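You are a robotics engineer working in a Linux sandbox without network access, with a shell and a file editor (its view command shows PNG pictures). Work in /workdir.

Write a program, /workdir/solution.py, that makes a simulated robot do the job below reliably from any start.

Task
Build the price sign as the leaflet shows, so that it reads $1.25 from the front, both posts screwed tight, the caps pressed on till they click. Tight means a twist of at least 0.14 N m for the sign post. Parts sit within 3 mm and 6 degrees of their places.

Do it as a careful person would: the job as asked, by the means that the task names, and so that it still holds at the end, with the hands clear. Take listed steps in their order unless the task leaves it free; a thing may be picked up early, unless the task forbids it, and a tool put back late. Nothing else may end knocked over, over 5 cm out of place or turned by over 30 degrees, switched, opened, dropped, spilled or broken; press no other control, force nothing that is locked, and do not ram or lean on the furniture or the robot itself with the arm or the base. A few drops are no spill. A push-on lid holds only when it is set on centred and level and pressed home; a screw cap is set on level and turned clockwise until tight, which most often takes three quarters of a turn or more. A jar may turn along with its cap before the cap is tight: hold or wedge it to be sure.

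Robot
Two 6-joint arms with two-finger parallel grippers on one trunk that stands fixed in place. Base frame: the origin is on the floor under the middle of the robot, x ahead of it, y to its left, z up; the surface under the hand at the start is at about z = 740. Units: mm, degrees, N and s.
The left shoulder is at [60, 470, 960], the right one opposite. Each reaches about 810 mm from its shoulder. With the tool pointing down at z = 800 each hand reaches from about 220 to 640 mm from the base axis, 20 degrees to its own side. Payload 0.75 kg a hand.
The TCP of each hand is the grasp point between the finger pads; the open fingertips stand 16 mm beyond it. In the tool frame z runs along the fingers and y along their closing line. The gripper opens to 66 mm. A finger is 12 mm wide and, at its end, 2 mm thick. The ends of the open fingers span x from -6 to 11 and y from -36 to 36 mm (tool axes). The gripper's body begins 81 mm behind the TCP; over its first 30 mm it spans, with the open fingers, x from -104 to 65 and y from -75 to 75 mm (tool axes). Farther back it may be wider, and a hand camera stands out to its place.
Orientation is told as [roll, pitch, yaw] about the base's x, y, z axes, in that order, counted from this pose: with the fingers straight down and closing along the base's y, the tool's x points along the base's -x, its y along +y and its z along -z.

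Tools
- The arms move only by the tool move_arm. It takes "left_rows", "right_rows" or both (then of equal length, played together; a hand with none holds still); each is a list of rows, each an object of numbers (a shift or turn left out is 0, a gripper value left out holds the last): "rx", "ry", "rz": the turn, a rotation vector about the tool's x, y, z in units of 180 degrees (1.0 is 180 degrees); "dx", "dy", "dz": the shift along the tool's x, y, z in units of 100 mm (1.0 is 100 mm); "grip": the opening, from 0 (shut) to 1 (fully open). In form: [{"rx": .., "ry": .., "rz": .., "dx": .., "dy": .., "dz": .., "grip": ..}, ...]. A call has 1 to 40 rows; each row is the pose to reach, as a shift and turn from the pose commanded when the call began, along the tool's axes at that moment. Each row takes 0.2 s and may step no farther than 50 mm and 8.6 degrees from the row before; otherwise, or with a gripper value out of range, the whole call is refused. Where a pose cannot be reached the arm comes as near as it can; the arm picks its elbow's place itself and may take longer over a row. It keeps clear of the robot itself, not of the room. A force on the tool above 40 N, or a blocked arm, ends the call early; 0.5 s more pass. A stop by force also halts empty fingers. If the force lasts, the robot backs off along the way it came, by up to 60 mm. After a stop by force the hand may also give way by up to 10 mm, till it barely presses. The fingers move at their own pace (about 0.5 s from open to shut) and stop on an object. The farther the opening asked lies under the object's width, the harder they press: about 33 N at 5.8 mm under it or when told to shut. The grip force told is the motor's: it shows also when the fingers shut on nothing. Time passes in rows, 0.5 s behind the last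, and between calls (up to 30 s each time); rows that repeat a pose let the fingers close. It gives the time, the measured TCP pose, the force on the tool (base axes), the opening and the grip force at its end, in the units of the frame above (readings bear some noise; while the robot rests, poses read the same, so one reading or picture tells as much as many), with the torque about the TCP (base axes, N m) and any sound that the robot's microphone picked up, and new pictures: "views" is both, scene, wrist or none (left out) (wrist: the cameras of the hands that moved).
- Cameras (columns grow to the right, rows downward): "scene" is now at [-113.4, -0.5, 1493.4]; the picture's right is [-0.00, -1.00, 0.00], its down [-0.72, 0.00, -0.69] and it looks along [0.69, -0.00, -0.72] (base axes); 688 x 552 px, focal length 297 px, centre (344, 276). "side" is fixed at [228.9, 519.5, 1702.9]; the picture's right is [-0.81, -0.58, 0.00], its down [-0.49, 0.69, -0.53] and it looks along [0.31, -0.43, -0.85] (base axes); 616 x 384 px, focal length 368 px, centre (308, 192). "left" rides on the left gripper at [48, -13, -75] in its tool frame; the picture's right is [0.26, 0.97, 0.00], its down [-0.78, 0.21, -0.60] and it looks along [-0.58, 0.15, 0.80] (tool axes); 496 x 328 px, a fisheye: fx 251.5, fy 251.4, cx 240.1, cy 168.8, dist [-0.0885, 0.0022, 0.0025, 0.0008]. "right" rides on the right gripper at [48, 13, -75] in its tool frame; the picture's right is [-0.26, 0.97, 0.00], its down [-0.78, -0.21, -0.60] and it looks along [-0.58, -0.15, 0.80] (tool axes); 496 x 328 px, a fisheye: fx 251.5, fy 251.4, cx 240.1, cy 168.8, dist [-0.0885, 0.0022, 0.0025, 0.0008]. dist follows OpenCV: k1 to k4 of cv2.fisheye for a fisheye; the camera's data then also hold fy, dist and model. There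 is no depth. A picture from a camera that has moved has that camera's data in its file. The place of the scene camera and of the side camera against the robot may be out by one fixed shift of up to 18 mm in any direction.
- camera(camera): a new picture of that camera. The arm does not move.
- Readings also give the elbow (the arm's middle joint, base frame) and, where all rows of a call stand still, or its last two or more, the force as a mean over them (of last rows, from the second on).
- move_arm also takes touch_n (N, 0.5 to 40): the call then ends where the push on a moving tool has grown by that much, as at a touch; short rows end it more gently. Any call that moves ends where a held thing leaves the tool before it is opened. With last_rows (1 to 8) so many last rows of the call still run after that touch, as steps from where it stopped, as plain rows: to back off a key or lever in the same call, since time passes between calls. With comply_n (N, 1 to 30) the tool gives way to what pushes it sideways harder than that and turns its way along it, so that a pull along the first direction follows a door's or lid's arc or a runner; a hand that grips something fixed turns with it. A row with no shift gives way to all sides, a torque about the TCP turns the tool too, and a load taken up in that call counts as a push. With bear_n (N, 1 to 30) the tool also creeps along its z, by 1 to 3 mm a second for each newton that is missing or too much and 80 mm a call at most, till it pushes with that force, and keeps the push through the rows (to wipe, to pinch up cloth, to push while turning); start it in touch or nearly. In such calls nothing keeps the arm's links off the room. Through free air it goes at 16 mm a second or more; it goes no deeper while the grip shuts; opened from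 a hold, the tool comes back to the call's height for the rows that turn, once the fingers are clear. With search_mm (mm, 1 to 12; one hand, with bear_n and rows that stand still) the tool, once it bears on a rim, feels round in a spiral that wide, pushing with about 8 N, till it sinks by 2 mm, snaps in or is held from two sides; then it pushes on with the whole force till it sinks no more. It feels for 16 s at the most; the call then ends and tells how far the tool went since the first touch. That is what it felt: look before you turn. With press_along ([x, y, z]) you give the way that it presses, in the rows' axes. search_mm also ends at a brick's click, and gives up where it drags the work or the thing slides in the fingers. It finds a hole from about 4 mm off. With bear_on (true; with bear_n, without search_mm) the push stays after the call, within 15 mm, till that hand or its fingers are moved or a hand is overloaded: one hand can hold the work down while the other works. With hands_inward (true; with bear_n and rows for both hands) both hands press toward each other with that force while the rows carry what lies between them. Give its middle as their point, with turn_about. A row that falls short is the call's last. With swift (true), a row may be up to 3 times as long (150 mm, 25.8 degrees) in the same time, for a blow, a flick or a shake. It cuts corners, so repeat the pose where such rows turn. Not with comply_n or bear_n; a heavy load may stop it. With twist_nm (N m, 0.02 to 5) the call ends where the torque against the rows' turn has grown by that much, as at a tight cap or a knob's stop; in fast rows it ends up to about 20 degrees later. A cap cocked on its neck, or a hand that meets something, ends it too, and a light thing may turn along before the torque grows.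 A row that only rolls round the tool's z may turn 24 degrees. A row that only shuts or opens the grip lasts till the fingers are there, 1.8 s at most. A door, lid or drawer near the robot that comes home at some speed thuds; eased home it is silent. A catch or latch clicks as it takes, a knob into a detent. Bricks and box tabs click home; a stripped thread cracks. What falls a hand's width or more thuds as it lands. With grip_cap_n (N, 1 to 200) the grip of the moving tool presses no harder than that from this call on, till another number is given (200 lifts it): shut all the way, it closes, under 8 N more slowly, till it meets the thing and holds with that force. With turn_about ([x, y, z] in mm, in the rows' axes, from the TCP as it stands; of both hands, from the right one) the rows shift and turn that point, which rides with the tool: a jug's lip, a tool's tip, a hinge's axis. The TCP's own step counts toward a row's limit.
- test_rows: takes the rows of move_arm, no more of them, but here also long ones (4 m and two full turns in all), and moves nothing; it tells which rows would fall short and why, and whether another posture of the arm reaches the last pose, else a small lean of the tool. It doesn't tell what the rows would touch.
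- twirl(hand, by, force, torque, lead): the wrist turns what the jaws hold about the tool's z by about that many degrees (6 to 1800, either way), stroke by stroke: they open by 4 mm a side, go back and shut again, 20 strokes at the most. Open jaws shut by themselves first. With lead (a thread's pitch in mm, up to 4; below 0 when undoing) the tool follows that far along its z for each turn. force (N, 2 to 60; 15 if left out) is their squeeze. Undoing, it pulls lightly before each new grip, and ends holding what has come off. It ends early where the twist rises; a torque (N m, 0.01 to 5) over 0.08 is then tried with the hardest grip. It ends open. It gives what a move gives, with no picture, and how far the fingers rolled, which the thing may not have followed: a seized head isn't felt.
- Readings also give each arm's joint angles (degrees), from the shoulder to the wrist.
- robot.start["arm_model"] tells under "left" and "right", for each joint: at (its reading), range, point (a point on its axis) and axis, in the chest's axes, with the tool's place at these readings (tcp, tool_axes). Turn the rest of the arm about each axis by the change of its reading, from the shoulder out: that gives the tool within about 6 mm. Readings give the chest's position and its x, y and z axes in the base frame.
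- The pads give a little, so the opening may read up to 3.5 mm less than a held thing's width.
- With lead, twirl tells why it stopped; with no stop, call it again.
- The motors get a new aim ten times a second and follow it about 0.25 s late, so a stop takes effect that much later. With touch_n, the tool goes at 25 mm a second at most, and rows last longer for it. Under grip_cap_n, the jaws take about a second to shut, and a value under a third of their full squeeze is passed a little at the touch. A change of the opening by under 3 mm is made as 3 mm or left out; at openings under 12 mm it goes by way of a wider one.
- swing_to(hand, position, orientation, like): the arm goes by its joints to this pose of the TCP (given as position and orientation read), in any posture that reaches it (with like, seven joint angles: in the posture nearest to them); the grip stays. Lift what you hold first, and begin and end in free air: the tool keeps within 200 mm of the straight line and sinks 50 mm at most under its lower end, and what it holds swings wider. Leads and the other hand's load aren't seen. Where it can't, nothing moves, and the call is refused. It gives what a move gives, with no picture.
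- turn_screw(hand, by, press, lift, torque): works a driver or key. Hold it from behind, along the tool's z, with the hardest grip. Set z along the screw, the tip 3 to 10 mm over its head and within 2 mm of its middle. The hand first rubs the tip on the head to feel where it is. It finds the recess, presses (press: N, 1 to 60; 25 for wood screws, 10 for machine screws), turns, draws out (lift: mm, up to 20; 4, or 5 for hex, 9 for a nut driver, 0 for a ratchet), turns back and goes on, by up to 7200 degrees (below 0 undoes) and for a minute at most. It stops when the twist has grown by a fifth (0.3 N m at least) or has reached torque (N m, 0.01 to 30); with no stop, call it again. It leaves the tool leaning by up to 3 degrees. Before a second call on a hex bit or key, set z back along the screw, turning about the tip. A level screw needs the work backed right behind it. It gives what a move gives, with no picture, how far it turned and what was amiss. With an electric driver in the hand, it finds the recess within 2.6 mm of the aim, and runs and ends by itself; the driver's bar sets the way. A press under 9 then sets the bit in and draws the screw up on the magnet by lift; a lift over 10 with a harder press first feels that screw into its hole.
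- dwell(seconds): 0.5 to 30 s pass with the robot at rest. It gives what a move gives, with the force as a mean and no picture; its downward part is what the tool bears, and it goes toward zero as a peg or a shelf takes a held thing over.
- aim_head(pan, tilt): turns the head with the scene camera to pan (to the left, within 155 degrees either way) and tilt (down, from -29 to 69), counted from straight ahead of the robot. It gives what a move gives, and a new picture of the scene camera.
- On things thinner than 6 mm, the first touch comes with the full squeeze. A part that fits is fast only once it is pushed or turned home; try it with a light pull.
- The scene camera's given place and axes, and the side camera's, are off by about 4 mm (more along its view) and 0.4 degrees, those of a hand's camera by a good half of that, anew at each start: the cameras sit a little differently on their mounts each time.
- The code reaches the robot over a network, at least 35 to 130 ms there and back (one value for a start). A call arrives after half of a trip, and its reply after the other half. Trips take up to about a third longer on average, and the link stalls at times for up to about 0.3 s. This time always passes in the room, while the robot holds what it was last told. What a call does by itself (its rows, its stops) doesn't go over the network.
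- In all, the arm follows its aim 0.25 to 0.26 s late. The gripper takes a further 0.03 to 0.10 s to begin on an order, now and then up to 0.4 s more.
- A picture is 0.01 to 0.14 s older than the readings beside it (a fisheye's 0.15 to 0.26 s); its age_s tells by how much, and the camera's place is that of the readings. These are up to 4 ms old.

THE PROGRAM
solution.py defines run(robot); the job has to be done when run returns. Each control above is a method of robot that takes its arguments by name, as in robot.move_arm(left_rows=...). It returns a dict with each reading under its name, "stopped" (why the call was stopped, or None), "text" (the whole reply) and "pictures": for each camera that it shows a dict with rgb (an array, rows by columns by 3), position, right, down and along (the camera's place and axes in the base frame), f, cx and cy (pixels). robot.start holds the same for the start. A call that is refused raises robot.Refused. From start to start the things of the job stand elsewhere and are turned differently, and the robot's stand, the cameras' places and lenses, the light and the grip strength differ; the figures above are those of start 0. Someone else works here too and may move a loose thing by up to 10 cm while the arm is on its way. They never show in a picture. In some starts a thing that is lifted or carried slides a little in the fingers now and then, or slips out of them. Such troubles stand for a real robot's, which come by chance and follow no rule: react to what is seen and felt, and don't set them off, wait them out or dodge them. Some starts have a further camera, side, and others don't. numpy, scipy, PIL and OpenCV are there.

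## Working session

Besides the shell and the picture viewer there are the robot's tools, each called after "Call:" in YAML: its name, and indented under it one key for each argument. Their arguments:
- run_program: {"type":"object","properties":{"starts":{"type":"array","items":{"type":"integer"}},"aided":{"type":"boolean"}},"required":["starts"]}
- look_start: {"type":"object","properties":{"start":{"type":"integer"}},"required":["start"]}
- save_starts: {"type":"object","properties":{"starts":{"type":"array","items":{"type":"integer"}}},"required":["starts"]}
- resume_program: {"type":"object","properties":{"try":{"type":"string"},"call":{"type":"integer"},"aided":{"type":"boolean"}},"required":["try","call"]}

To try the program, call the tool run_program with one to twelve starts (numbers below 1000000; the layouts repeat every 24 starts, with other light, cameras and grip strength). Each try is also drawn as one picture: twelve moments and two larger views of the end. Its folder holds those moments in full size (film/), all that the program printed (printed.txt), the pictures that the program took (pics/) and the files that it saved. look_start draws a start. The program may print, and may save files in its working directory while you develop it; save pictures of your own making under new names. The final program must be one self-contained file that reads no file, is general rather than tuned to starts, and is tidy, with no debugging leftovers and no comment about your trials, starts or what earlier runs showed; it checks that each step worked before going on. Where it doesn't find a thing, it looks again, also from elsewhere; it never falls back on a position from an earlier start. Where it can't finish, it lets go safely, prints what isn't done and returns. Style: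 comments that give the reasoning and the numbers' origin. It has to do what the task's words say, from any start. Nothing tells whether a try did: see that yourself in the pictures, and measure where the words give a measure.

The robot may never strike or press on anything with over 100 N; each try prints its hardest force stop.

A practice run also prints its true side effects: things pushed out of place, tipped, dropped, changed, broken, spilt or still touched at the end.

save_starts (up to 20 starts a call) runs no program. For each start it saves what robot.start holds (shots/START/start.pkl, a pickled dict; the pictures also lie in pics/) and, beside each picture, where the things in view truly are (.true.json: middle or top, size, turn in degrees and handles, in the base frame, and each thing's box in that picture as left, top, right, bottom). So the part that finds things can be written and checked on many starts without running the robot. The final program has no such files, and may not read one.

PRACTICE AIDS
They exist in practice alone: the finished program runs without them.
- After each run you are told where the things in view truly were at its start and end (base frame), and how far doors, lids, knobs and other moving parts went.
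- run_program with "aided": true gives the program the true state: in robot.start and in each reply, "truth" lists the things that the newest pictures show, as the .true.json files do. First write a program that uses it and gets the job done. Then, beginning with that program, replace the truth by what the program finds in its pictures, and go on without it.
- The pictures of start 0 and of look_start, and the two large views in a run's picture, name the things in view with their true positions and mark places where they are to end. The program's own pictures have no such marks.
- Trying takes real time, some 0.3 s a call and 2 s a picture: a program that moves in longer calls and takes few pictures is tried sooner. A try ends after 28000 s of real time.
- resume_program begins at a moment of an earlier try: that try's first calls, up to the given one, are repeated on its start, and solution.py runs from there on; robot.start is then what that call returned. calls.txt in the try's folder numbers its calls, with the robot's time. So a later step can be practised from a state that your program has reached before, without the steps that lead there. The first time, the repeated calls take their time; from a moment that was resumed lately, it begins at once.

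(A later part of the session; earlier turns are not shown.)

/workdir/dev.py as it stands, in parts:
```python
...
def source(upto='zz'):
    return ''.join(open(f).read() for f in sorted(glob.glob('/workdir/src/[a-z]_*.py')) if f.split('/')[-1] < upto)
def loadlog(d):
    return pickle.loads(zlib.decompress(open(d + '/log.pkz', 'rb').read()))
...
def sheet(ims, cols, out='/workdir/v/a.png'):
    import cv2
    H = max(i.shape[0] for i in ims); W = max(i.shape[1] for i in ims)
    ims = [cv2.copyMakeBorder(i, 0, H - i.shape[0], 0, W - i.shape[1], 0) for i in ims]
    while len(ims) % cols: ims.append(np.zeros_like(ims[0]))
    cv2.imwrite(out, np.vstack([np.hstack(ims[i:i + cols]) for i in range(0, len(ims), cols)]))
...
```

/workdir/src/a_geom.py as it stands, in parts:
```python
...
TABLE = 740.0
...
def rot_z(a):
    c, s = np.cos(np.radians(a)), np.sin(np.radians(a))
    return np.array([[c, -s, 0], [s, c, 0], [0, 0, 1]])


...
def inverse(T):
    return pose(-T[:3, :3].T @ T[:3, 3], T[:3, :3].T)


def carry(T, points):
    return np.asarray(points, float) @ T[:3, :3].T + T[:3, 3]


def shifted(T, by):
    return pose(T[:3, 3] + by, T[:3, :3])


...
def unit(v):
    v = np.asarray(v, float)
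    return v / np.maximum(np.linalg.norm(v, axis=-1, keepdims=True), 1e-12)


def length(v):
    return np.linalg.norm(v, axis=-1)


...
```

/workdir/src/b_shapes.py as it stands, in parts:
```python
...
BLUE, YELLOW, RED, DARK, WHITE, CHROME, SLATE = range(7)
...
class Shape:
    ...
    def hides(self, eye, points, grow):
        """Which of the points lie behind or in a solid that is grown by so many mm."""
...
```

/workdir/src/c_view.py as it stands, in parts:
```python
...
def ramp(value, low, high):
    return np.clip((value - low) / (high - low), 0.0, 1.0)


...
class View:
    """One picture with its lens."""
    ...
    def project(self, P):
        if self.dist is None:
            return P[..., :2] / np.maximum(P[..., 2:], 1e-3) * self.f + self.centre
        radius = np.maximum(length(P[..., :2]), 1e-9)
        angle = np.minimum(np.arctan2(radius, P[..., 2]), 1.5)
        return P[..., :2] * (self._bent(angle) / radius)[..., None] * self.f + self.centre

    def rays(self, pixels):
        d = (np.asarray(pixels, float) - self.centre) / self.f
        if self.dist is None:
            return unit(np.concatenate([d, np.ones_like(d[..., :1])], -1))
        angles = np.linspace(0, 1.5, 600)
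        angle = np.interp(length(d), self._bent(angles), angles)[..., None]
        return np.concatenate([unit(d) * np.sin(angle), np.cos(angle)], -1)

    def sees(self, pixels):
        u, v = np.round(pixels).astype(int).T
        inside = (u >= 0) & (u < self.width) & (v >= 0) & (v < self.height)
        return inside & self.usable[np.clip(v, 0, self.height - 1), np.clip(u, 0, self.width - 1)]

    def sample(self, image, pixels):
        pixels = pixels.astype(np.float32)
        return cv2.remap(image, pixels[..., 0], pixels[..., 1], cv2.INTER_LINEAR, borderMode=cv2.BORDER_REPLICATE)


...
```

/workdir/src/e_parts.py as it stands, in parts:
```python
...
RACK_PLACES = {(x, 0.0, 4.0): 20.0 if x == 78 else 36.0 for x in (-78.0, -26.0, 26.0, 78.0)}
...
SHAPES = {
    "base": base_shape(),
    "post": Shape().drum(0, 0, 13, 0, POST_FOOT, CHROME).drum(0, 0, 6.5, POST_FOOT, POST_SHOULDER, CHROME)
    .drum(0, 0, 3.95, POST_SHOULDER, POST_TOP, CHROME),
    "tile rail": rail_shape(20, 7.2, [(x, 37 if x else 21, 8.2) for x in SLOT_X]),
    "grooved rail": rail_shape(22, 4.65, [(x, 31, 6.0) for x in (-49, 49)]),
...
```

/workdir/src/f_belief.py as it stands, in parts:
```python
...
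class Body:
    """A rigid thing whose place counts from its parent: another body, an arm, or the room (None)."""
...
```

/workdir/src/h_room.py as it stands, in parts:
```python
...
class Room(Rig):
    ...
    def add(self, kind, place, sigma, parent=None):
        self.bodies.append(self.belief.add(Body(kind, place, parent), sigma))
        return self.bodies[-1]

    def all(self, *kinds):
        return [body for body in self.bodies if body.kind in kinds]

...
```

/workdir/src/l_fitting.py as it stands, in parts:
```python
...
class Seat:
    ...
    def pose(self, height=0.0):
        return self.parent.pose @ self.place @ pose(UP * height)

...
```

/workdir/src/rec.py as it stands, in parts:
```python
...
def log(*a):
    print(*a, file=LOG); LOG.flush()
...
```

Call:
run_program:
  starts: [96,97,98,99,100,101,102,103,104,105,106,107]
  aided: true

```text
start 96: the program ran to its end; ended at 25 s after 25 calls; force stops 0; side effects: none; picture: runs/015_start96/film.png
truly, at the start (base frame, mm): sign base middle [586.0, 107.0, 755.0], turned -66.0 degrees; tile rail middle [343.0, 66.0, 750.0], turned 88.0 degrees; five tile middle [588.0, -112.0, 780.0], turned -90.0 degrees; dollar tile middle [588.0, -216.0, 780.0], turned -90.0 degrees; point tile middle [588.0, -268.0, 780.0], turned -90.0 degrees; two tile middle [653.0, -138.0, 812.0], turned -90.0 degrees; one tile middle [653.0, -242.0, 812.0], turned -90.0 degrees; grooved rail middle [499.0, -236.0, 751.0], turned -95.0 degrees; red header card middle [660.0, 370.0, 786.0], turned -90.0 degrees; white foot card middle [616.0, 370.0, 767.0], turned -90.0 degrees; sign post middle [408.0, 303.0, 813.0], turned 87.0 degrees; sign post middle [424.0, 236.0, 813.0], turned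 82.0 degrees; post cap middle [432.0, 460.0, 751.0], turned 56.0 degrees; post cap middle [532.0, 443.0, 751.0], turned -45.0 degrees; divider middle [513.0, -585.0, 773.0], turned 0.0 degrees; divider middle [513.0, -545.0, 773.0], turned 0.0 degrees
truly, at the end (base frame, mm): sign base middle [586.0, 107.0, 755.0], turned -66.0 degrees; tile rail middle [343.0, 66.0, 750.0], turned 88.0 degrees; five tile middle [588.0, -112.0, 780.0], turned -90.0 degrees; dollar tile middle [588.0, -216.0, 780.0], turned -90.0 degrees; point tile middle [588.0, -268.0, 780.0], turned -90.0 degrees; two tile middle [653.0, -138.0, 812.0], turned -90.0 degrees; one tile middle [653.0, -242.0, 812.0], turned -90.0 degrees; grooved rail middle [499.0, -236.0, 751.0], turned -95.0 degrees; red header card middle [660.0, 370.0, 786.0], turned -90.0 degrees; white foot card middle [616.0, 370.0, 767.0], turned -90.0 degrees; sign post middle [408.0, 303.0, 813.0], turned 87.0 degrees; sign post middle [424.0, 236.0, 813.0], turned 82.0 degrees; post cap middle [432.0, 460.0, 751.0], turned 56.0 degrees; post cap middle [532.0, 443.0, 751.0], turned -45.0 degrees; three tile middle [588.0, -164.0, 780.0], turned -90.0 degrees; seven tile middle [653.0, -190.0, 812.0], turned -90.0 degrees

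start 97: the program ran to its end; ended at 26 s after 25 calls; force stops 0; side effects: none; picture: runs/015_start97/film.png
truly, at the start (base frame, mm): sign base middle [616.0, 59.0, 755.0], turned -105.0 degrees; tile rail middle [317.0, -144.0, 750.0], turned 94.0 degrees; five tile middle [588.0, -162.0, 780.0], turned -90.0 degrees; dollar tile middle [588.0, -266.0, 780.0], turned -90.0 degrees; point tile middle [588.0, -318.0, 780.0], turned -90.0 degrees; two tile middle [653.0, -188.0, 812.0], turned -90.0 degrees; one tile middle [653.0, -292.0, 812.0], turned -90.0 degrees; grooved rail middle [432.0, -286.0, 751.0], turned -101.0 degrees; red header card middle [660.0, 320.0, 786.0], turned -90.0 degrees; white foot card middle [616.0, 320.0, 767.0], turned -90.0 degrees; sign post middle [493.0, 161.0, 813.0], turned 108.0 degrees; sign post middle [374.0, 307.0, 813.0], turned 69.0 degrees; post cap middle [406.0, 364.0, 751.0], turned 60.0 degrees; post cap middle [468.0, 394.0, 751.0], turned 18.0 degrees; divider middle [513.0, -635.0, 773.0], turned 0.0 degrees; slotted shelf base middle [565.0, -810.0, 748.0], turned -90.0 degrees
truly, at the end (base frame, mm): sign base middle [616.0, 59.0, 755.0], turned -105.0 degrees; tile rail middle [317.0, -144.0, 750.0], turned 94.0 degrees; five tile middle [588.0, -162.0, 780.0], turned -90.0 degrees; dollar tile middle [588.0, -266.0, 780.0], turned -90.0 degrees; point tile middle [588.0, -318.0, 780.0], turned -90.0 degrees; two tile middle [653.0, -188.0, 812.0], turned -90.0 degrees; one tile middle [653.0, -292.0, 812.0], turned -90.0 degrees; grooved rail middle [432.0, -286.0, 751.0], turned -101.0 degrees; red header card middle [660.0, 320.0, 786.0], turned -90.0 degrees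; white foot card middle [616.0, 320.0, 767.0], turned -90.0 degrees; sign post middle [493.0, 161.0, 813.0], turned 108.0 degrees; sign post middle [374.0, 307.0, 813.0], turned 69.0 degrees; post cap middle [406.0, 364.0, 751.0], turned 60.0 degrees; post cap middle [468.0, 394.0, 751.0], turned 18.0 degrees; three tile middle [588.0, -214.0, 780.0], turned -90.0 degrees; seven tile middle [653.0, -240.0, 812.0], turned -90.0 degrees

start 98: the program ran to its end; ended at 25 s after 25 calls; force stops 0; side effects: none; picture: runs/015_start98/film.png
truly, at the start (base frame, mm): sign base middle [494.0, 33.0, 755.0], turned 108.0 degrees; tile rail middle [512.0, -294.0, 750.0], turned 79.0 degrees; five tile middle [588.0, -162.0, 780.0], turned -90.0 degrees; dollar tile middle [588.0, -266.0, 780.0], turned -90.0 degrees; point tile middle [588.0, -318.0, 780.0], turned -90.0 degrees; two tile middle [653.0, -188.0, 812.0], turned -90.0 degrees; one tile middle [653.0, -292.0, 812.0], turned -90.0 degrees; grooved rail middle [320.0, -207.0, 751.0], turned -64.0 degrees; red header card middle [660.0, 320.0, 786.0], turned -90.0 degrees; white foot card middle [616.0, 320.0, 767.0], turned -90.0 degrees; sign post middle [379.0, 220.0, 813.0], turned 115.0 degrees; sign post middle [520.0, 215.0, 813.0], turned 78.0 degrees; post cap middle [509.0, 312.0, 751.0], turned -102.0 degrees; post cap middle [499.0, 412.0, 751.0], turned 70.0 degrees; divider middle [513.0, -635.0, 773.0], turned 0.0 degrees; divider middle [513.0, -595.0, 773.0], turned 0.0 degrees
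truly, at the end (base frame, mm): sign base middle [494.0, 33.0, 755.0], turned 108.0 degrees; tile rail middle [512.0, -294.0, 750.0], turned 79.0 degrees; five tile middle [588.0, -162.0, 780.0], turned -90.0 degrees; dollar tile middle [588.0, -266.0, 780.0], turned -90.0 degrees; point tile middle [588.0, -318.0, 780.0], turned -90.0 degrees; two tile middle [653.0, -188.0, 812.0], turned -90.0 degrees; one tile middle [653.0, -292.0, 812.0], turned -90.0 degrees; grooved rail middle [320.0, -207.0, 751.0], turned -64.0 degrees; red header card middle [660.0, 320.0, 786.0], turned -90.0 degrees; white foot card middle [616.0, 320.0, 767.0], turned -90.0 degrees; sign post middle [379.0, 220.0, 813.0], turned 115.0 degrees; sign post middle [520.0, 215.0, 813.0], turned 78.0 degrees; post cap middle [509.0, 312.0, 751.0], turned -102.0 degrees; post cap middle [499.0, 412.0, 751.0], turned 70.0 degrees; three tile middle [588.0, -214.0, 780.0], turned -90.0 degrees; seven tile middle [653.0, -240.0, 812.0], turned -90.0 degrees

start 99: the program ran to its end; ended at 25 s after 25 calls; force stops 0; side effects: none; picture: runs/015_start99/film.png
truly, at the start (base frame, mm): sign base middle [571.0, 64.0, 755.0], turned 73.0 degrees; tile rail middle [338.0, -89.0, 750.0], turned 103.0 degrees; five tile middle [588.0, -162.0, 780.0], turned -90.0 degrees; dollar tile middle [588.0, -266.0, 780.0], turned -90.0 degrees; point tile middle [588.0, -318.0, 780.0], turned -90.0 degrees; two tile middle [653.0, -188.0, 812.0], turned -90.0 degrees; one tile middle [653.0, -292.0, 812.0], turned -90.0 degrees; grooved rail middle [435.0, -165.0, 751.0], turned -88.0 degrees; red header card middle [660.0, 320.0, 786.0], turned -90.0 degrees; white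 foot card middle [616.0, 320.0, 767.0], turned -90.0 degrees; sign post middle [580.0, 288.0, 813.0], turned 58.0 degrees; sign post middle [577.0, 350.0, 813.0], turned 68.0 degrees; post cap middle [466.0, 349.0, 751.0], turned -140.0 degrees; post cap middle [542.0, 495.0, 751.0], turned 93.0 degrees; divider middle [513.0, -635.0, 773.0], turned 0.0 degrees; divider middle [513.0, -595.0, 773.0], turned 0.0 degrees
truly, at the end (base frame, mm): sign base middle [571.0, 64.0, 755.0], turned 73.0 degrees; tile rail middle [338.0, -89.0, 750.0], turned 103.0 degrees; five tile middle [588.0, -162.0, 780.0], turned -90.0 degrees; dollar tile middle [588.0, -266.0, 780.0], turned -90.0 degrees; point tile middle [588.0, -318.0, 780.0], turned -90.0 degrees; two tile middle [653.0, -188.0, 812.0], turned -90.0 degrees; one tile middle [653.0, -292.0, 812.0], turned -90.0 degrees; grooved rail middle [435.0, -165.0, 751.0], turned -88.0 degrees; red header card middle [660.0, 320.0, 786.0], turned -90.0 degrees; white foot card middle [616.0, 320.0, 767.0], turned -90.0 degrees; sign post middle [580.0, 288.0, 813.0], turned 58.0 degrees; sign post middle [577.0, 350.0, 813.0], turned 68.0 degrees; post cap middle [466.0, 349.0, 751.0], turned -140.0 degrees; post cap middle [542.0, 495.0, 751.0], turned 93.0 degrees; three tile middle [588.0, -214.0, 780.0], turned -90.0 degrees; seven tile middle [653.0, -240.0, 812.0], turned -90.0 degrees

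start 100: the program ran to its end; ended at 25 s after 25 calls; force stops 0; side effects: none; picture: runs/015_start100/film.png
truly, at the start (base frame, mm): sign base middle [579.0, 113.0, 755.0], turned -13.0 degrees; tile rail middle [381.0, 118.0, 750.0], turned 97.0 degrees; five tile middle [588.0, -162.0, 780.0], turned -90.0 degrees; dollar tile middle [588.0, -266.0, 780.0], turned -90.0 degrees; point tile middle [588.0, -318.0, 780.0], turned -90.0 degrees; two tile middle [653.0, -188.0, 812.0], turned -90.0 degrees; one tile middle [653.0, -292.0, 812.0], turned -90.0 degrees; grooved rail middle [367.0, -316.0, 751.0], turned -122.0 degrees; red header card middle [660.0, 320.0, 786.0], turned -90.0 degrees; white foot card middle [616.0, 320.0, 767.0], turned -90.0 degrees; sign post middle [521.0, 245.0, 813.0], turned 110.0 degrees; sign post middle [468.0, 251.0, 813.0], turned 111.0 degrees; post cap middle [526.0, 291.0, 751.0], turned 115.0 degrees; post cap middle [519.0, 351.0, 751.0], turned 98.0 degrees; three tile middle [588.0, -214.0, 780.0], turned -90.0 degrees; seven tile middle [653.0, -240.0, 812.0], turned -90.0 degrees
truly, at the end (base frame, mm): sign base middle [579.0, 113.0, 755.0], turned -13.0 degrees; tile rail middle [381.0, 118.0, 750.0], turned 97.0 degrees; five tile middle [588.0, -162.0, 780.0], turned -90.0 degrees; dollar tile middle [588.0, -266.0, 780.0], turned -90.0 degrees; point tile middle [588.0, -318.0, 780.0], turned -90.0 degrees; two tile middle [653.0, -188.0, 812.0], turned -90.0 degrees; one tile middle [653.0, -292.0, 812.0], turned -90.0 degrees; grooved rail middle [367.0, -316.0, 751.0], turned -122.0 degrees; red header card middle [660.0, 320.0, 786.0], turned -90.0 degrees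; white foot card middle [616.0, 320.0, 767.0], turned -90.0 degrees; sign post middle [521.0, 245.0, 813.0], turned 110.0 degrees; sign post middle [468.0, 251.0, 813.0], turned 111.0 degrees; post cap middle [526.0, 291.0, 751.0], turned 115.0 degrees; post cap middle [519.0, 351.0, 751.0], turned 98.0 degrees; three tile middle [588.0, -214.0, 780.0], turned -90.0 degrees; seven tile middle [653.0, -240.0, 812.0], turned -90.0 degrees

start 101: the program ran to its end; ended at 26 s after 25 calls; force stops 0; side effects: none; picture: runs/015_start101/film.png
truly, at the start (base frame, mm): sign base middle [355.0, 120.0, 755.0], turned 75.0 degrees; tile rail middle [473.0, -227.0, 750.0], turned -96.0 degrees; five tile middle [588.0, -162.0, 780.0], turned -90.0 degrees; dollar tile middle [588.0, -266.0, 780.0], turned -90.0 degrees; point tile middle [588.0, -318.0, 780.0], turned -90.0 degrees; two tile middle [653.0, -188.0, 812.0], turned -90.0 degrees; one tile middle [653.0, -292.0, 812.0], turned -90.0 degrees; grooved rail middle [355.0, -162.0, 751.0], turned -58.0 degrees; red header card middle [660.0, 320.0, 786.0], turned -90.0 degrees; white foot card middle [616.0, 320.0, 767.0], turned -90.0 degrees; sign post middle [508.0, 223.0, 813.0], turned 93.0 degrees; sign post middle [382.0, 321.0, 813.0], turned 122.0 degrees; post cap middle [449.0, 377.0, 751.0], turned -173.0 degrees; post cap middle [558.0, 440.0, 751.0], turned 121.0 degrees; divider middle [513.0, -635.0, 773.0], turned 0.0 degrees; divider middle [513.0, -595.0, 773.0], turned 0.0 degrees
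truly, at the end (base frame, mm): sign base middle [355.0, 120.0, 755.0], turned 75.0 degrees; tile rail middle [473.0, -227.0, 750.0], turned -96.0 degrees; five tile middle [588.0, -162.0, 780.0], turned -90.0 degrees; dollar tile middle [588.0, -266.0, 780.0], turned -90.0 degrees; point tile middle [588.0, -318.0, 780.0], turned -90.0 degrees; two tile middle [653.0, -188.0, 812.0], turned -90.0 degrees; one tile middle [653.0, -292.0, 812.0], turned -90.0 degrees; grooved rail middle [355.0, -162.0, 751.0], turned -58.0 degrees; red header card middle [660.0, 320.0, 786.0], turned -90.0 degrees; white foot card middle [616.0, 320.0, 767.0], turned -90.0 degrees; sign post middle [508.0, 223.0, 813.0], turned 93.0 degrees; sign post middle [382.0, 321.0, 813.0], turned 122.0 degrees; post cap middle [449.0, 377.0, 751.0], turned -173.0 degrees; post cap middle [558.0, 440.0, 751.0], turned 121.0 degrees; three tile middle [588.0, -214.0, 780.0], turned -90.0 degrees; seven tile middle [653.0, -240.0, 812.0], turned -90.0 degrees

start 102: the program ran to its end; ended at 24 s after 25 calls; force stops 0; side effects: none; picture: runs/015_start102/film.png
truly, at the start (base frame, mm): sign base middle [402.0, 177.0, 755.0], turned -27.0 degrees; tile rail middle [375.0, -10.0, 750.0], turned -9.0 degrees; five tile middle [588.0, -62.0, 780.0], turned -90.0 degrees; dollar tile middle [588.0, -166.0, 780.0], turned -90.0 degrees; point tile middle [588.0, -218.0, 780.0], turned -90.0 degrees; two tile middle [653.0, -88.0, 812.0], turned -90.0 degrees; one tile middle [653.0, -192.0, 812.0], turned -90.0 degrees; grooved rail middle [636.0, 137.0, 751.0], turned -88.0 degrees; red header card middle [660.0, 420.0, 786.0], turned -90.0 degrees; white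 foot card middle [616.0, 420.0, 767.0], turned -90.0 degrees; sign post middle [558.0, 341.0, 813.0], turned 103.0 degrees; sign post middle [460.0, 410.0, 813.0], turned 124.0 degrees; post cap middle [360.0, 371.0, 751.0], turned 77.0 degrees; post cap middle [482.0, 539.0, 751.0], turned 49.0 degrees; divider middle [513.0, -535.0, 773.0], turned 0.0 degrees; divider middle [513.0, -495.0, 773.0], turned 0.0 degrees
truly, at the end (base frame, mm): sign base middle [402.0, 177.0, 755.0], turned -27.0 degrees; tile rail middle [375.0, -10.0, 750.0], turned -9.0 degrees; five tile middle [588.0, -62.0, 780.0], turned -90.0 degrees; dollar tile middle [588.0, -166.0, 780.0], turned -90.0 degrees; point tile middle [588.0, -218.0, 780.0], turned -90.0 degrees; two tile middle [653.0, -88.0, 812.0], turned -90.0 degrees; one tile middle [653.0, -192.0, 812.0], turned -90.0 degrees; grooved rail middle [636.0, 137.0, 751.0], turned -88.0 degrees; red header card middle [660.0, 420.0, 786.0], turned -90.0 degrees; white foot card middle [616.0, 420.0, 767.0], turned -90.0 degrees; sign post middle [558.0, 341.0, 813.0], turned 103.0 degrees; sign post middle [460.0, 410.0, 813.0], turned 124.0 degrees; post cap middle [360.0, 371.0, 751.0], turned 77.0 degrees; post cap middle [482.0, 539.0, 751.0], turned 49.0 degrees; three tile middle [588.0, -114.0, 780.0], turned -90.0 degrees; seven tile middle [653.0, -140.0, 812.0], turned -90.0 degrees

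start 103: the program ran to its end; ended at 26 s after 25 calls; force stops 0; side effects: none; picture: runs/015_start103/film.png
truly, at the start (base frame, mm): sign base middle [482.0, 86.0, 755.0], turned 41.0 degrees; tile rail middle [495.0, -221.0, 750.0], turned -73.0 degrees; five tile middle [588.0, -162.0, 780.0], turned -90.0 degrees; dollar tile middle [588.0, -266.0, 780.0], turned -90.0 degrees; point tile middle [588.0, -318.0, 780.0], turned -90.0 degrees; two tile middle [653.0, -188.0, 812.0], turned -90.0 degrees; one tile middle [653.0, -292.0, 812.0], turned -90.0 degrees; grooved rail middle [352.0, -173.0, 751.0], turned 110.0 degrees; red header card middle [660.0, 320.0, 786.0], turned -90.0 degrees; white foot card middle [616.0, 320.0, 767.0], turned -90.0 degrees; sign post middle [555.0, 256.0, 813.0], turned 82.0 degrees; sign post middle [491.0, 286.0, 813.0], turned 61.0 degrees; post cap middle [552.0, 401.0, 751.0], turned -69.0 degrees; post cap middle [530.0, 462.0, 751.0], turned 153.0 degrees; divider middle [513.0, -635.0, 773.0], turned 0.0 degrees; divider middle [513.0, -595.0, 773.0], turned 0.0 degrees
truly, at the end (base frame, mm): sign base middle [482.0, 86.0, 755.0], turned 41.0 degrees; tile rail middle [495.0, -221.0, 750.0], turned -73.0 degrees; five tile middle [588.0, -162.0, 780.0], turned -90.0 degrees; dollar tile middle [588.0, -266.0, 780.0], turned -90.0 degrees; point tile middle [588.0, -318.0, 780.0], turned -90.0 degrees; two tile middle [653.0, -188.0, 812.0], turned -90.0 degrees; one tile middle [653.0, -292.0, 812.0], turned -90.0 degrees; grooved rail middle [352.0, -173.0, 751.0], turned 110.0 degrees; red header card middle [660.0, 320.0, 786.0], turned -90.0 degrees; white foot card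 middle [616.0, 320.0, 767.0], turned -90.0 degrees; sign post middle [555.0, 256.0, 813.0], turned 82.0 degrees; sign post middle [491.0, 286.0, 813.0], turned 61.0 degrees; post cap middle [552.0, 401.0, 751.0], turned -69.0 degrees; post cap middle [530.0, 462.0, 751.0], turned 153.0 degrees; three tile middle [588.0, -214.0, 780.0], turned -90.0 degrees; seven tile middle [653.0, -240.0, 812.0], turned -90.0 degrees

start 104: the program ran to its end; ended at 26 s after 25 calls; force stops 0; side effects: none; picture: runs/015_start104/film.png
truly, at the start (base frame, mm): sign base middle [476.0, 70.0, 755.0], turned 166.0 degrees; tile rail middle [377.0, -228.0, 750.0], turned -104.0 degrees; five tile middle [588.0, -162.0, 780.0], turned -90.0 degrees; dollar tile middle [588.0, -266.0, 780.0], turned -90.0 degrees; point tile middle [588.0, -318.0, 780.0], turned -90.0 degrees; two tile middle [653.0, -188.0, 812.0], turned -90.0 degrees; one tile middle [653.0, -292.0, 812.0], turned -90.0 degrees; grooved rail middle [456.0, -73.0, 751.0], turned 0.0 degrees; red header card middle [660.0, 320.0, 786.0], turned -90.0 degrees; white foot card middle [616.0, 320.0, 767.0], turned -90.0 degrees; sign post middle [567.0, 294.0, 813.0], turned 112.0 degrees; sign post middle [503.0, 254.0, 813.0], turned 79.0 degrees; post cap middle [374.0, 243.0, 751.0], turned 81.0 degrees; post cap middle [450.0, 463.0, 751.0], turned 124.0 degrees; divider middle [513.0, -635.0, 773.0], turned 0.0 degrees; divider middle [513.0, -595.0, 773.0], turned 0.0 degrees
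truly, at the end (base frame, mm): sign base middle [476.0, 70.0, 755.0], turned 166.0 degrees; tile rail middle [377.0, -228.0, 750.0], turned -104.0 degrees; five tile middle [588.0, -162.0, 780.0], turned -90.0 degrees; dollar tile middle [588.0, -266.0, 780.0], turned -90.0 degrees; point tile middle [588.0, -318.0, 780.0], turned -90.0 degrees; two tile middle [653.0, -188.0, 812.0], turned -90.0 degrees; one tile middle [653.0, -292.0, 812.0], turned -90.0 degrees; grooved rail middle [456.0, -73.0, 751.0], turned 0.0 degrees; red header card middle [660.0, 320.0, 786.0], turned -90.0 degrees; white foot card middle [616.0, 320.0, 767.0], turned -90.0 degrees; sign post middle [567.0, 294.0, 813.0], turned 112.0 degrees; sign post middle [503.0, 254.0, 813.0], turned 79.0 degrees; post cap middle [374.0, 243.0, 751.0], turned 81.0 degrees; post cap middle [450.0, 463.0, 751.0], turned 124.0 degrees; three tile middle [588.0, -214.0, 780.0], turned -90.0 degrees; seven tile middle [653.0, -240.0, 812.0], turned -90.0 degrees

start 105: the program ran to its end; ended at 26 s after 25 calls; force stops 0; side effects: none; picture: runs/015_start105/film.png
truly, at the start (base frame, mm): sign base middle [355.0, 28.0, 755.0], turned -82.0 degrees; tile rail middle [507.0, 61.0, 750.0], turned 101.0 degrees; five tile middle [588.0, -162.0, 780.0], turned -90.0 degrees; dollar tile middle [588.0, -266.0, 780.0], turned -90.0 degrees; point tile middle [588.0, -318.0, 780.0], turned -90.0 degrees; two tile middle [653.0, -188.0, 812.0], turned -90.0 degrees; one tile middle [653.0, -292.0, 812.0], turned -90.0 degrees; grooved rail middle [417.0, -325.0, 751.0], turned 7.0 degrees; red header card middle [660.0, 320.0, 786.0], turned -90.0 degrees; white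 foot card middle [616.0, 320.0, 767.0], turned -90.0 degrees; sign post middle [586.0, 112.0, 813.0], turned 80.0 degrees; sign post middle [487.0, 324.0, 813.0], turned 91.0 degrees; post cap middle [561.0, 298.0, 751.0], turned 54.0 degrees; post cap middle [437.0, 474.0, 751.0], turned -50.0 degrees; divider middle [513.0, -635.0, 773.0], turned 0.0 degrees; divider middle [513.0, -595.0, 773.0], turned 0.0 degrees
truly, at the end (base frame, mm): sign base middle [355.0, 28.0, 755.0], turned -82.0 degrees; tile rail middle [507.0, 61.0, 750.0], turned 101.0 degrees; five tile middle [588.0, -162.0, 780.0], turned -90.0 degrees; dollar tile middle [588.0, -266.0, 780.0], turned -90.0 degrees; point tile middle [588.0, -318.0, 780.0], turned -90.0 degrees; two tile middle [653.0, -188.0, 812.0], turned -90.0 degrees; one tile middle [653.0, -292.0, 812.0], turned -90.0 degrees; grooved rail middle [417.0, -325.0, 751.0], turned 7.0 degrees; red header card middle [660.0, 320.0, 786.0], turned -90.0 degrees; white foot card middle [616.0, 320.0, 767.0], turned -90.0 degrees; sign post middle [586.0, 112.0, 813.0], turned 80.0 degrees; sign post middle [487.0, 324.0, 813.0], turned 91.0 degrees; post cap middle [561.0, 298.0, 751.0], turned 54.0 degrees; post cap middle [437.0, 474.0, 751.0], turned -50.0 degrees; three tile middle [588.0, -214.0, 780.0], turned -90.0 degrees; seven tile middle [653.0, -240.0, 812.0], turned -90.0 degrees

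start 106: the program ran to its end; ended at 25 s after 25 calls; force stops 0; side effects: none; picture: runs/015_start106/film.png
truly, at the start (base frame, mm): sign base middle [427.0, 147.0, 755.0], turned 3.0 degrees; tile rail middle [381.0, -97.0, 750.0], turned 134.0 degrees; five tile middle [588.0, -112.0, 780.0], turned -90.0 degrees; dollar tile middle [588.0, -216.0, 780.0], turned -90.0 degrees; point tile middle [588.0, -268.0, 780.0], turned -90.0 degrees; two tile middle [653.0, -138.0, 812.0], turned -90.0 degrees; one tile middle [653.0, -242.0, 812.0], turned -90.0 degrees; grooved rail middle [512.0, -204.0, 751.0], turned -92.0 degrees; red header card middle [660.0, 370.0, 786.0], turned -90.0 degrees; white foot card middle [616.0, 370.0, 767.0], turned -90.0 degrees; sign post middle [427.0, 318.0, 813.0], turned 126.0 degrees; sign post middle [350.0, 290.0, 813.0], turned 97.0 degrees; post cap middle [471.0, 385.0, 751.0], turned 94.0 degrees; post cap middle [443.0, 469.0, 751.0], turned 173.0 degrees; divider middle [513.0, -585.0, 773.0], turned 0.0 degrees; divider middle [513.0, -545.0, 773.0], turned 0.0 degrees
truly, at the end (base frame, mm): sign base middle [427.0, 147.0, 755.0], turned 3.0 degrees; tile rail middle [381.0, -97.0, 750.0], turned 134.0 degrees; five tile middle [588.0, -112.0, 780.0], turned -90.0 degrees; dollar tile middle [588.0, -216.0, 780.0], turned -90.0 degrees; point tile middle [588.0, -268.0, 780.0], turned -90.0 degrees; two tile middle [653.0, -138.0, 812.0], turned -90.0 degrees; one tile middle [653.0, -242.0, 812.0], turned -90.0 degrees; grooved rail middle [512.0, -204.0, 751.0], turned -92.0 degrees; red header card middle [660.0, 370.0, 786.0], turned -90.0 degrees; white foot card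 middle [616.0, 370.0, 767.0], turned -90.0 degrees; sign post middle [427.0, 318.0, 813.0], turned 126.0 degrees; sign post middle [350.0, 290.0, 813.0], turned 97.0 degrees; post cap middle [471.0, 385.0, 751.0], turned 94.0 degrees; post cap middle [443.0, 469.0, 751.0], turned 173.0 degrees; three tile middle [588.0, -164.0, 780.0], turned -90.0 degrees; seven tile middle [653.0, -190.0, 812.0], turned -90.0 degrees

start 107: the program ran to its end; ended at 25 s after 25 calls; force stops 0; side effects: none; picture: runs/015_start107/film.png
truly, at the start (base frame, mm): sign base middle [467.0, 108.0, 755.0], turned 177.0 degrees; tile rail middle [603.0, -18.0, 750.0], turned 11.0 degrees; five tile middle [588.0, -112.0, 780.0], turned -90.0 degrees; dollar tile middle [588.0, -216.0, 780.0], turned -90.0 degrees; point tile middle [588.0, -268.0, 780.0], turned -90.0 degrees; two tile middle [653.0, -138.0, 812.0], turned -90.0 degrees; one tile middle [653.0, -242.0, 812.0], turned -90.0 degrees; grooved rail middle [410.0, -189.0, 751.0], turned 91.0 degrees; red header card middle [660.0, 370.0, 786.0], turned -90.0 degrees; white foot card middle [616.0, 370.0, 767.0], turned -90.0 degrees; sign post middle [545.0, 226.0, 813.0], turned 118.0 degrees; sign post middle [412.0, 275.0, 813.0], turned 104.0 degrees; post cap middle [462.0, 454.0, 751.0], turned 118.0 degrees; post cap middle [496.0, 536.0, 751.0], turned -140.0 degrees; divider middle [513.0, -585.0, 773.0], turned 0.0 degrees; divider middle [513.0, -545.0, 773.0], turned 0.0 degrees
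truly, at the end (base frame, mm): sign base middle [467.0, 108.0, 755.0], turned 177.0 degrees; tile rail middle [603.0, -18.0, 750.0], turned 11.0 degrees; five tile middle [588.0, -112.0, 780.0], turned -90.0 degrees; dollar tile middle [588.0, -216.0, 780.0], turned -90.0 degrees; point tile middle [588.0, -268.0, 780.0], turned -90.0 degrees; two tile middle [653.0, -138.0, 812.0], turned -90.0 degrees; one tile middle [653.0, -242.0, 812.0], turned -90.0 degrees; grooved rail middle [410.0, -189.0, 751.0], turned 91.0 degrees; red header card middle [660.0, 370.0, 786.0], turned -90.0 degrees; white foot card middle [616.0, 370.0, 767.0], turned -90.0 degrees; sign post middle [545.0, 226.0, 813.0], turned 118.0 degrees; sign post middle [412.0, 275.0, 813.0], turned 104.0 degrees; post cap middle [462.0, 454.0, 751.0], turned 118.0 degrees; post cap middle [496.0, 536.0, 751.0], turned -140.0 degrees; three tile middle [588.0, -164.0, 780.0], turned -90.0 degrees; seven tile middle [653.0, -190.0, 812.0], turned -90.0 degrees
```

```bash
ls /workdir/runs | tail -3
```

```text
015_start97
015_start98
015_start99
```

```bash
cd /workdir && cat > src/i_finding.py <<'E'
# ---------------------------------------------------------------------------
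# Finding things: colours say where a thing may be, its edges whether it is there.
# ---------------------------------------------------------------------------

# The table between the robot's deck, the leaflets, the neighbouring kit and the wall.
TABLE_GRID = np.array(list(itertools.product(np.arange(205, 745, 4.0), np.arange(-480, 700, 4.0), [TABLE])))


def likeness(view, camera):
    """For each stuff a picture that tells from 0 to 1 how much a pixel looks like it.
    Colours count against the table's, which takes out the light's strength and cast."""
    pixels = view.project(carry(inverse(camera.pose), TABLE_GRID[::23]))
    u, v = np.round(pixels[view.sees(pixels)]).astype(int).T
    smooth = cv2.GaussianBlur(view.rgb, (0, 0), 0.8) + 8
    r, g, b = np.log(smooth / (np.median(smooth[v, u], 0) if len(u) else 128)).transpose(2, 0, 1)
    # Chrome mirrors the table, and shows only as streaks against its surroundings.
    around = cv2.medianBlur(smooth.clip(0, 255).astype(np.uint8), 17 if view.dist is None else 35)
    streaks = cv2.dilate(length(np.log(smooth / np.maximum(around, 8))), np.ones((3, 3), np.uint8))
    blue, red, yellow = ramp(b - r, 0.65, 0.95), ramp(r - g, 0.25, 0.55), ramp(g - b, 0.3, 0.6)
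    grey = np.maximum(ramp(b - r, 0.1, 0.25) * ramp(-r, 0.1, 0.3), ramp(-g, 0.55, 0.85))
    return {BLUE: blue, RED: red, YELLOW: yellow, WHITE: ramp(b, 0.2, 0.4) * (1 - blue),
            DARK: grey * (1 - blue) * (1 - red), CHROME: ramp(streaks, 0.05, 0.25) * (1 - red)}


def covered(view, camera, small, large):
    """The pixels on which these solids are seen, with a margin."""
    mask, back = np.zeros((view.height, view.width), np.uint8), inverse(camera.pose)
    for shape, place in small:
        points = carry(back @ place, shape.skin)
        points = points[unit(points)[:, 2] > 0.3]
        if len(points):
            cv2.fillConvexPoly(mask, cv2.convexHull(np.round(view.project(points)).astype(np.int32)), 1)
    rows, columns = np.mgrid[0:view.height:4, 0:view.width:4]
    far = view.rays(np.c_[columns.ravel(), rows.ravel()] + 1.5) * 2000
    for shape, place in large:
        there = inverse(back @ place)
        hidden = shape.hides(there[:3, 3], carry(there, far), 0).reshape(rows.shape)
        mask |= np.kron(hidden, np.ones((4, 4), np.uint8))[:view.height, :view.width]
    return cv2.dilate(mask, np.ones((5, 5), np.uint8)) > 0


def sightings(view, camera, like, hidden, points, rests, grid, most):
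    """The few (score, pose) at which a thing's points fall best on its colour. rests are the ways in which
    it may lie at the origin, grid the places to try."""
    back = inverse(camera.pose)
    image = np.where(hidden | ~view.usable, 0.3, like).astype(np.float32)
    image = cv2.GaussianBlur(image, (0, 0), 0.8)
    wide = cv2.dilate(image, np.ones((7, 7), np.uint8))

    def values(image, P):
        P = carry(back, P)
        return np.where(P[..., 2] > 20, view.sample(image, view.project(P)), 0.3)

    found = []
    for rest in rests:
        turned = carry(rest, points)
        places = grid[np.concatenate([values(wide, part[:, None] + turned[:6]).mean(1) > 0.5
                                      for part in np.array_split(grid, 4)])][:8000]
        scores = values(image, places[:, None] + turned).mean(1) if len(places) else np.zeros(0)
        for _ in range(most):
            if scores.max(initial=0) > 0.42:
                best = places[scores.argmax()]
                found.append((scores.max(), shifted(rest, best)))
                scores[length(places - best) < 25] = 0
    kept = []
    for score, place in sorted(found, key=lambda item: -item[0]):
        if len(kept) < most and all(length(carry(place, points) - carry(other, points)).mean() > 12 for _, other in kept):
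            kept.append((score, place))
    return kept


def scattered(points):
    return np.random.default_rng(0).permutation(points)[:90]


def turns(angles, rest=pose()):
    return [pose(R=rot_z(angle)) @ rest for angle in angles]


# For each kind: its stuff, points that show this stuff, and how it may stand on the table.
# The rack and the stand, which face the robot, are known by the tiles and the red card in them.
STAND_PLACES = {"header card": (0.0, 22.0, 4.5), "foot card": (0.0, -22.0, 4.5)}
LOOKS = {
    "rack": (YELLOW, scattered([np.add(place, (x * wide, -3, z)) for place, wide in RACK_PLACES.items()
                                for x in (-0.42, 0.42) for z in range(18, 72, 9)]), turns(range(-130, -49, 4))),
    "stand": (RED, scattered([np.add(STAND_PLACES["header card"], (x, -2, z)) for x in range(-88, 89, 11)
                              for z in (np.where(abs(x) > 70, 16, 77 - 14 * (x / 95) ** 2), 76 - 14 * (x / 95) ** 2)]),
              turns(range(-130, -49, 8))),
    "base": (BLUE, scattered(SHAPES["base"].skin * 0.96), turns(range(0, 180, 4))),
    "tile rail": (DARK, scattered(SHAPES["tile rail"].skin * (1, 0.8, 0.9)), turns(range(0, 180, 3))),
    "grooved rail": (DARK, scattered(SHAPES["grooved rail"].skin * (1, 0.8, 0.9)), turns(range(0, 180, 3))),
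    "cap": (RED, scattered(SHAPES["cap"].skin * 0.8), turns([0])),
    "post": (CHROME, scattered(SHAPES["post"].skin * (0.7, 0.7, 1)), turns([0])),
}
E
cat > t24.py <<'E'
from dev import *; exec(source())
def data(s):
    L=loadlog(f'runs/015_start{s}'); out=[]; rd=None; tr={}
    for c,kw,r in L:
        if 'left_position' in r: rd=r
        if c=='camera': out.append((kw['camera'],r['pictures'][kw['camera']],rd)); 
        if c=='camera' and kw['camera']=='scene': T=r['truth']
    return out,T
if __name__=='__main__':
    ims=[]
    for s,k in ((96,2),(104,2),(99,3),(101,7)):
        D,T=data(s); h,p,rd=D[k]; V=View(p); cam=Body('camera',V.given); L=likeness(V,cam); print(s,V.f,V.width,V.height)
        a=np.dstack([L[BLUE],L[YELLOW],L[RED]])+L[DARK][...,None]*.5; b=np.dstack([L[CHROME]]*3)
        row=[V.rgb[...,::-1].astype(np.uint8),(255*a.clip(0,1)).astype(np.uint8),(255*b).astype(np.uint8)]
        ims+=[i[130:400,110:580] if h=='scene' else i[::-1,::-1][30:300,13:483].copy() for i in row]
    sheet(ims,3)
E
python t24.py
```

```text
96 [317.6 317.6] 688 552
104 [345.3 345.3] 688 552
99 [251.5 251.4] 496 328
101 [251.5 251.4] 496 328
```

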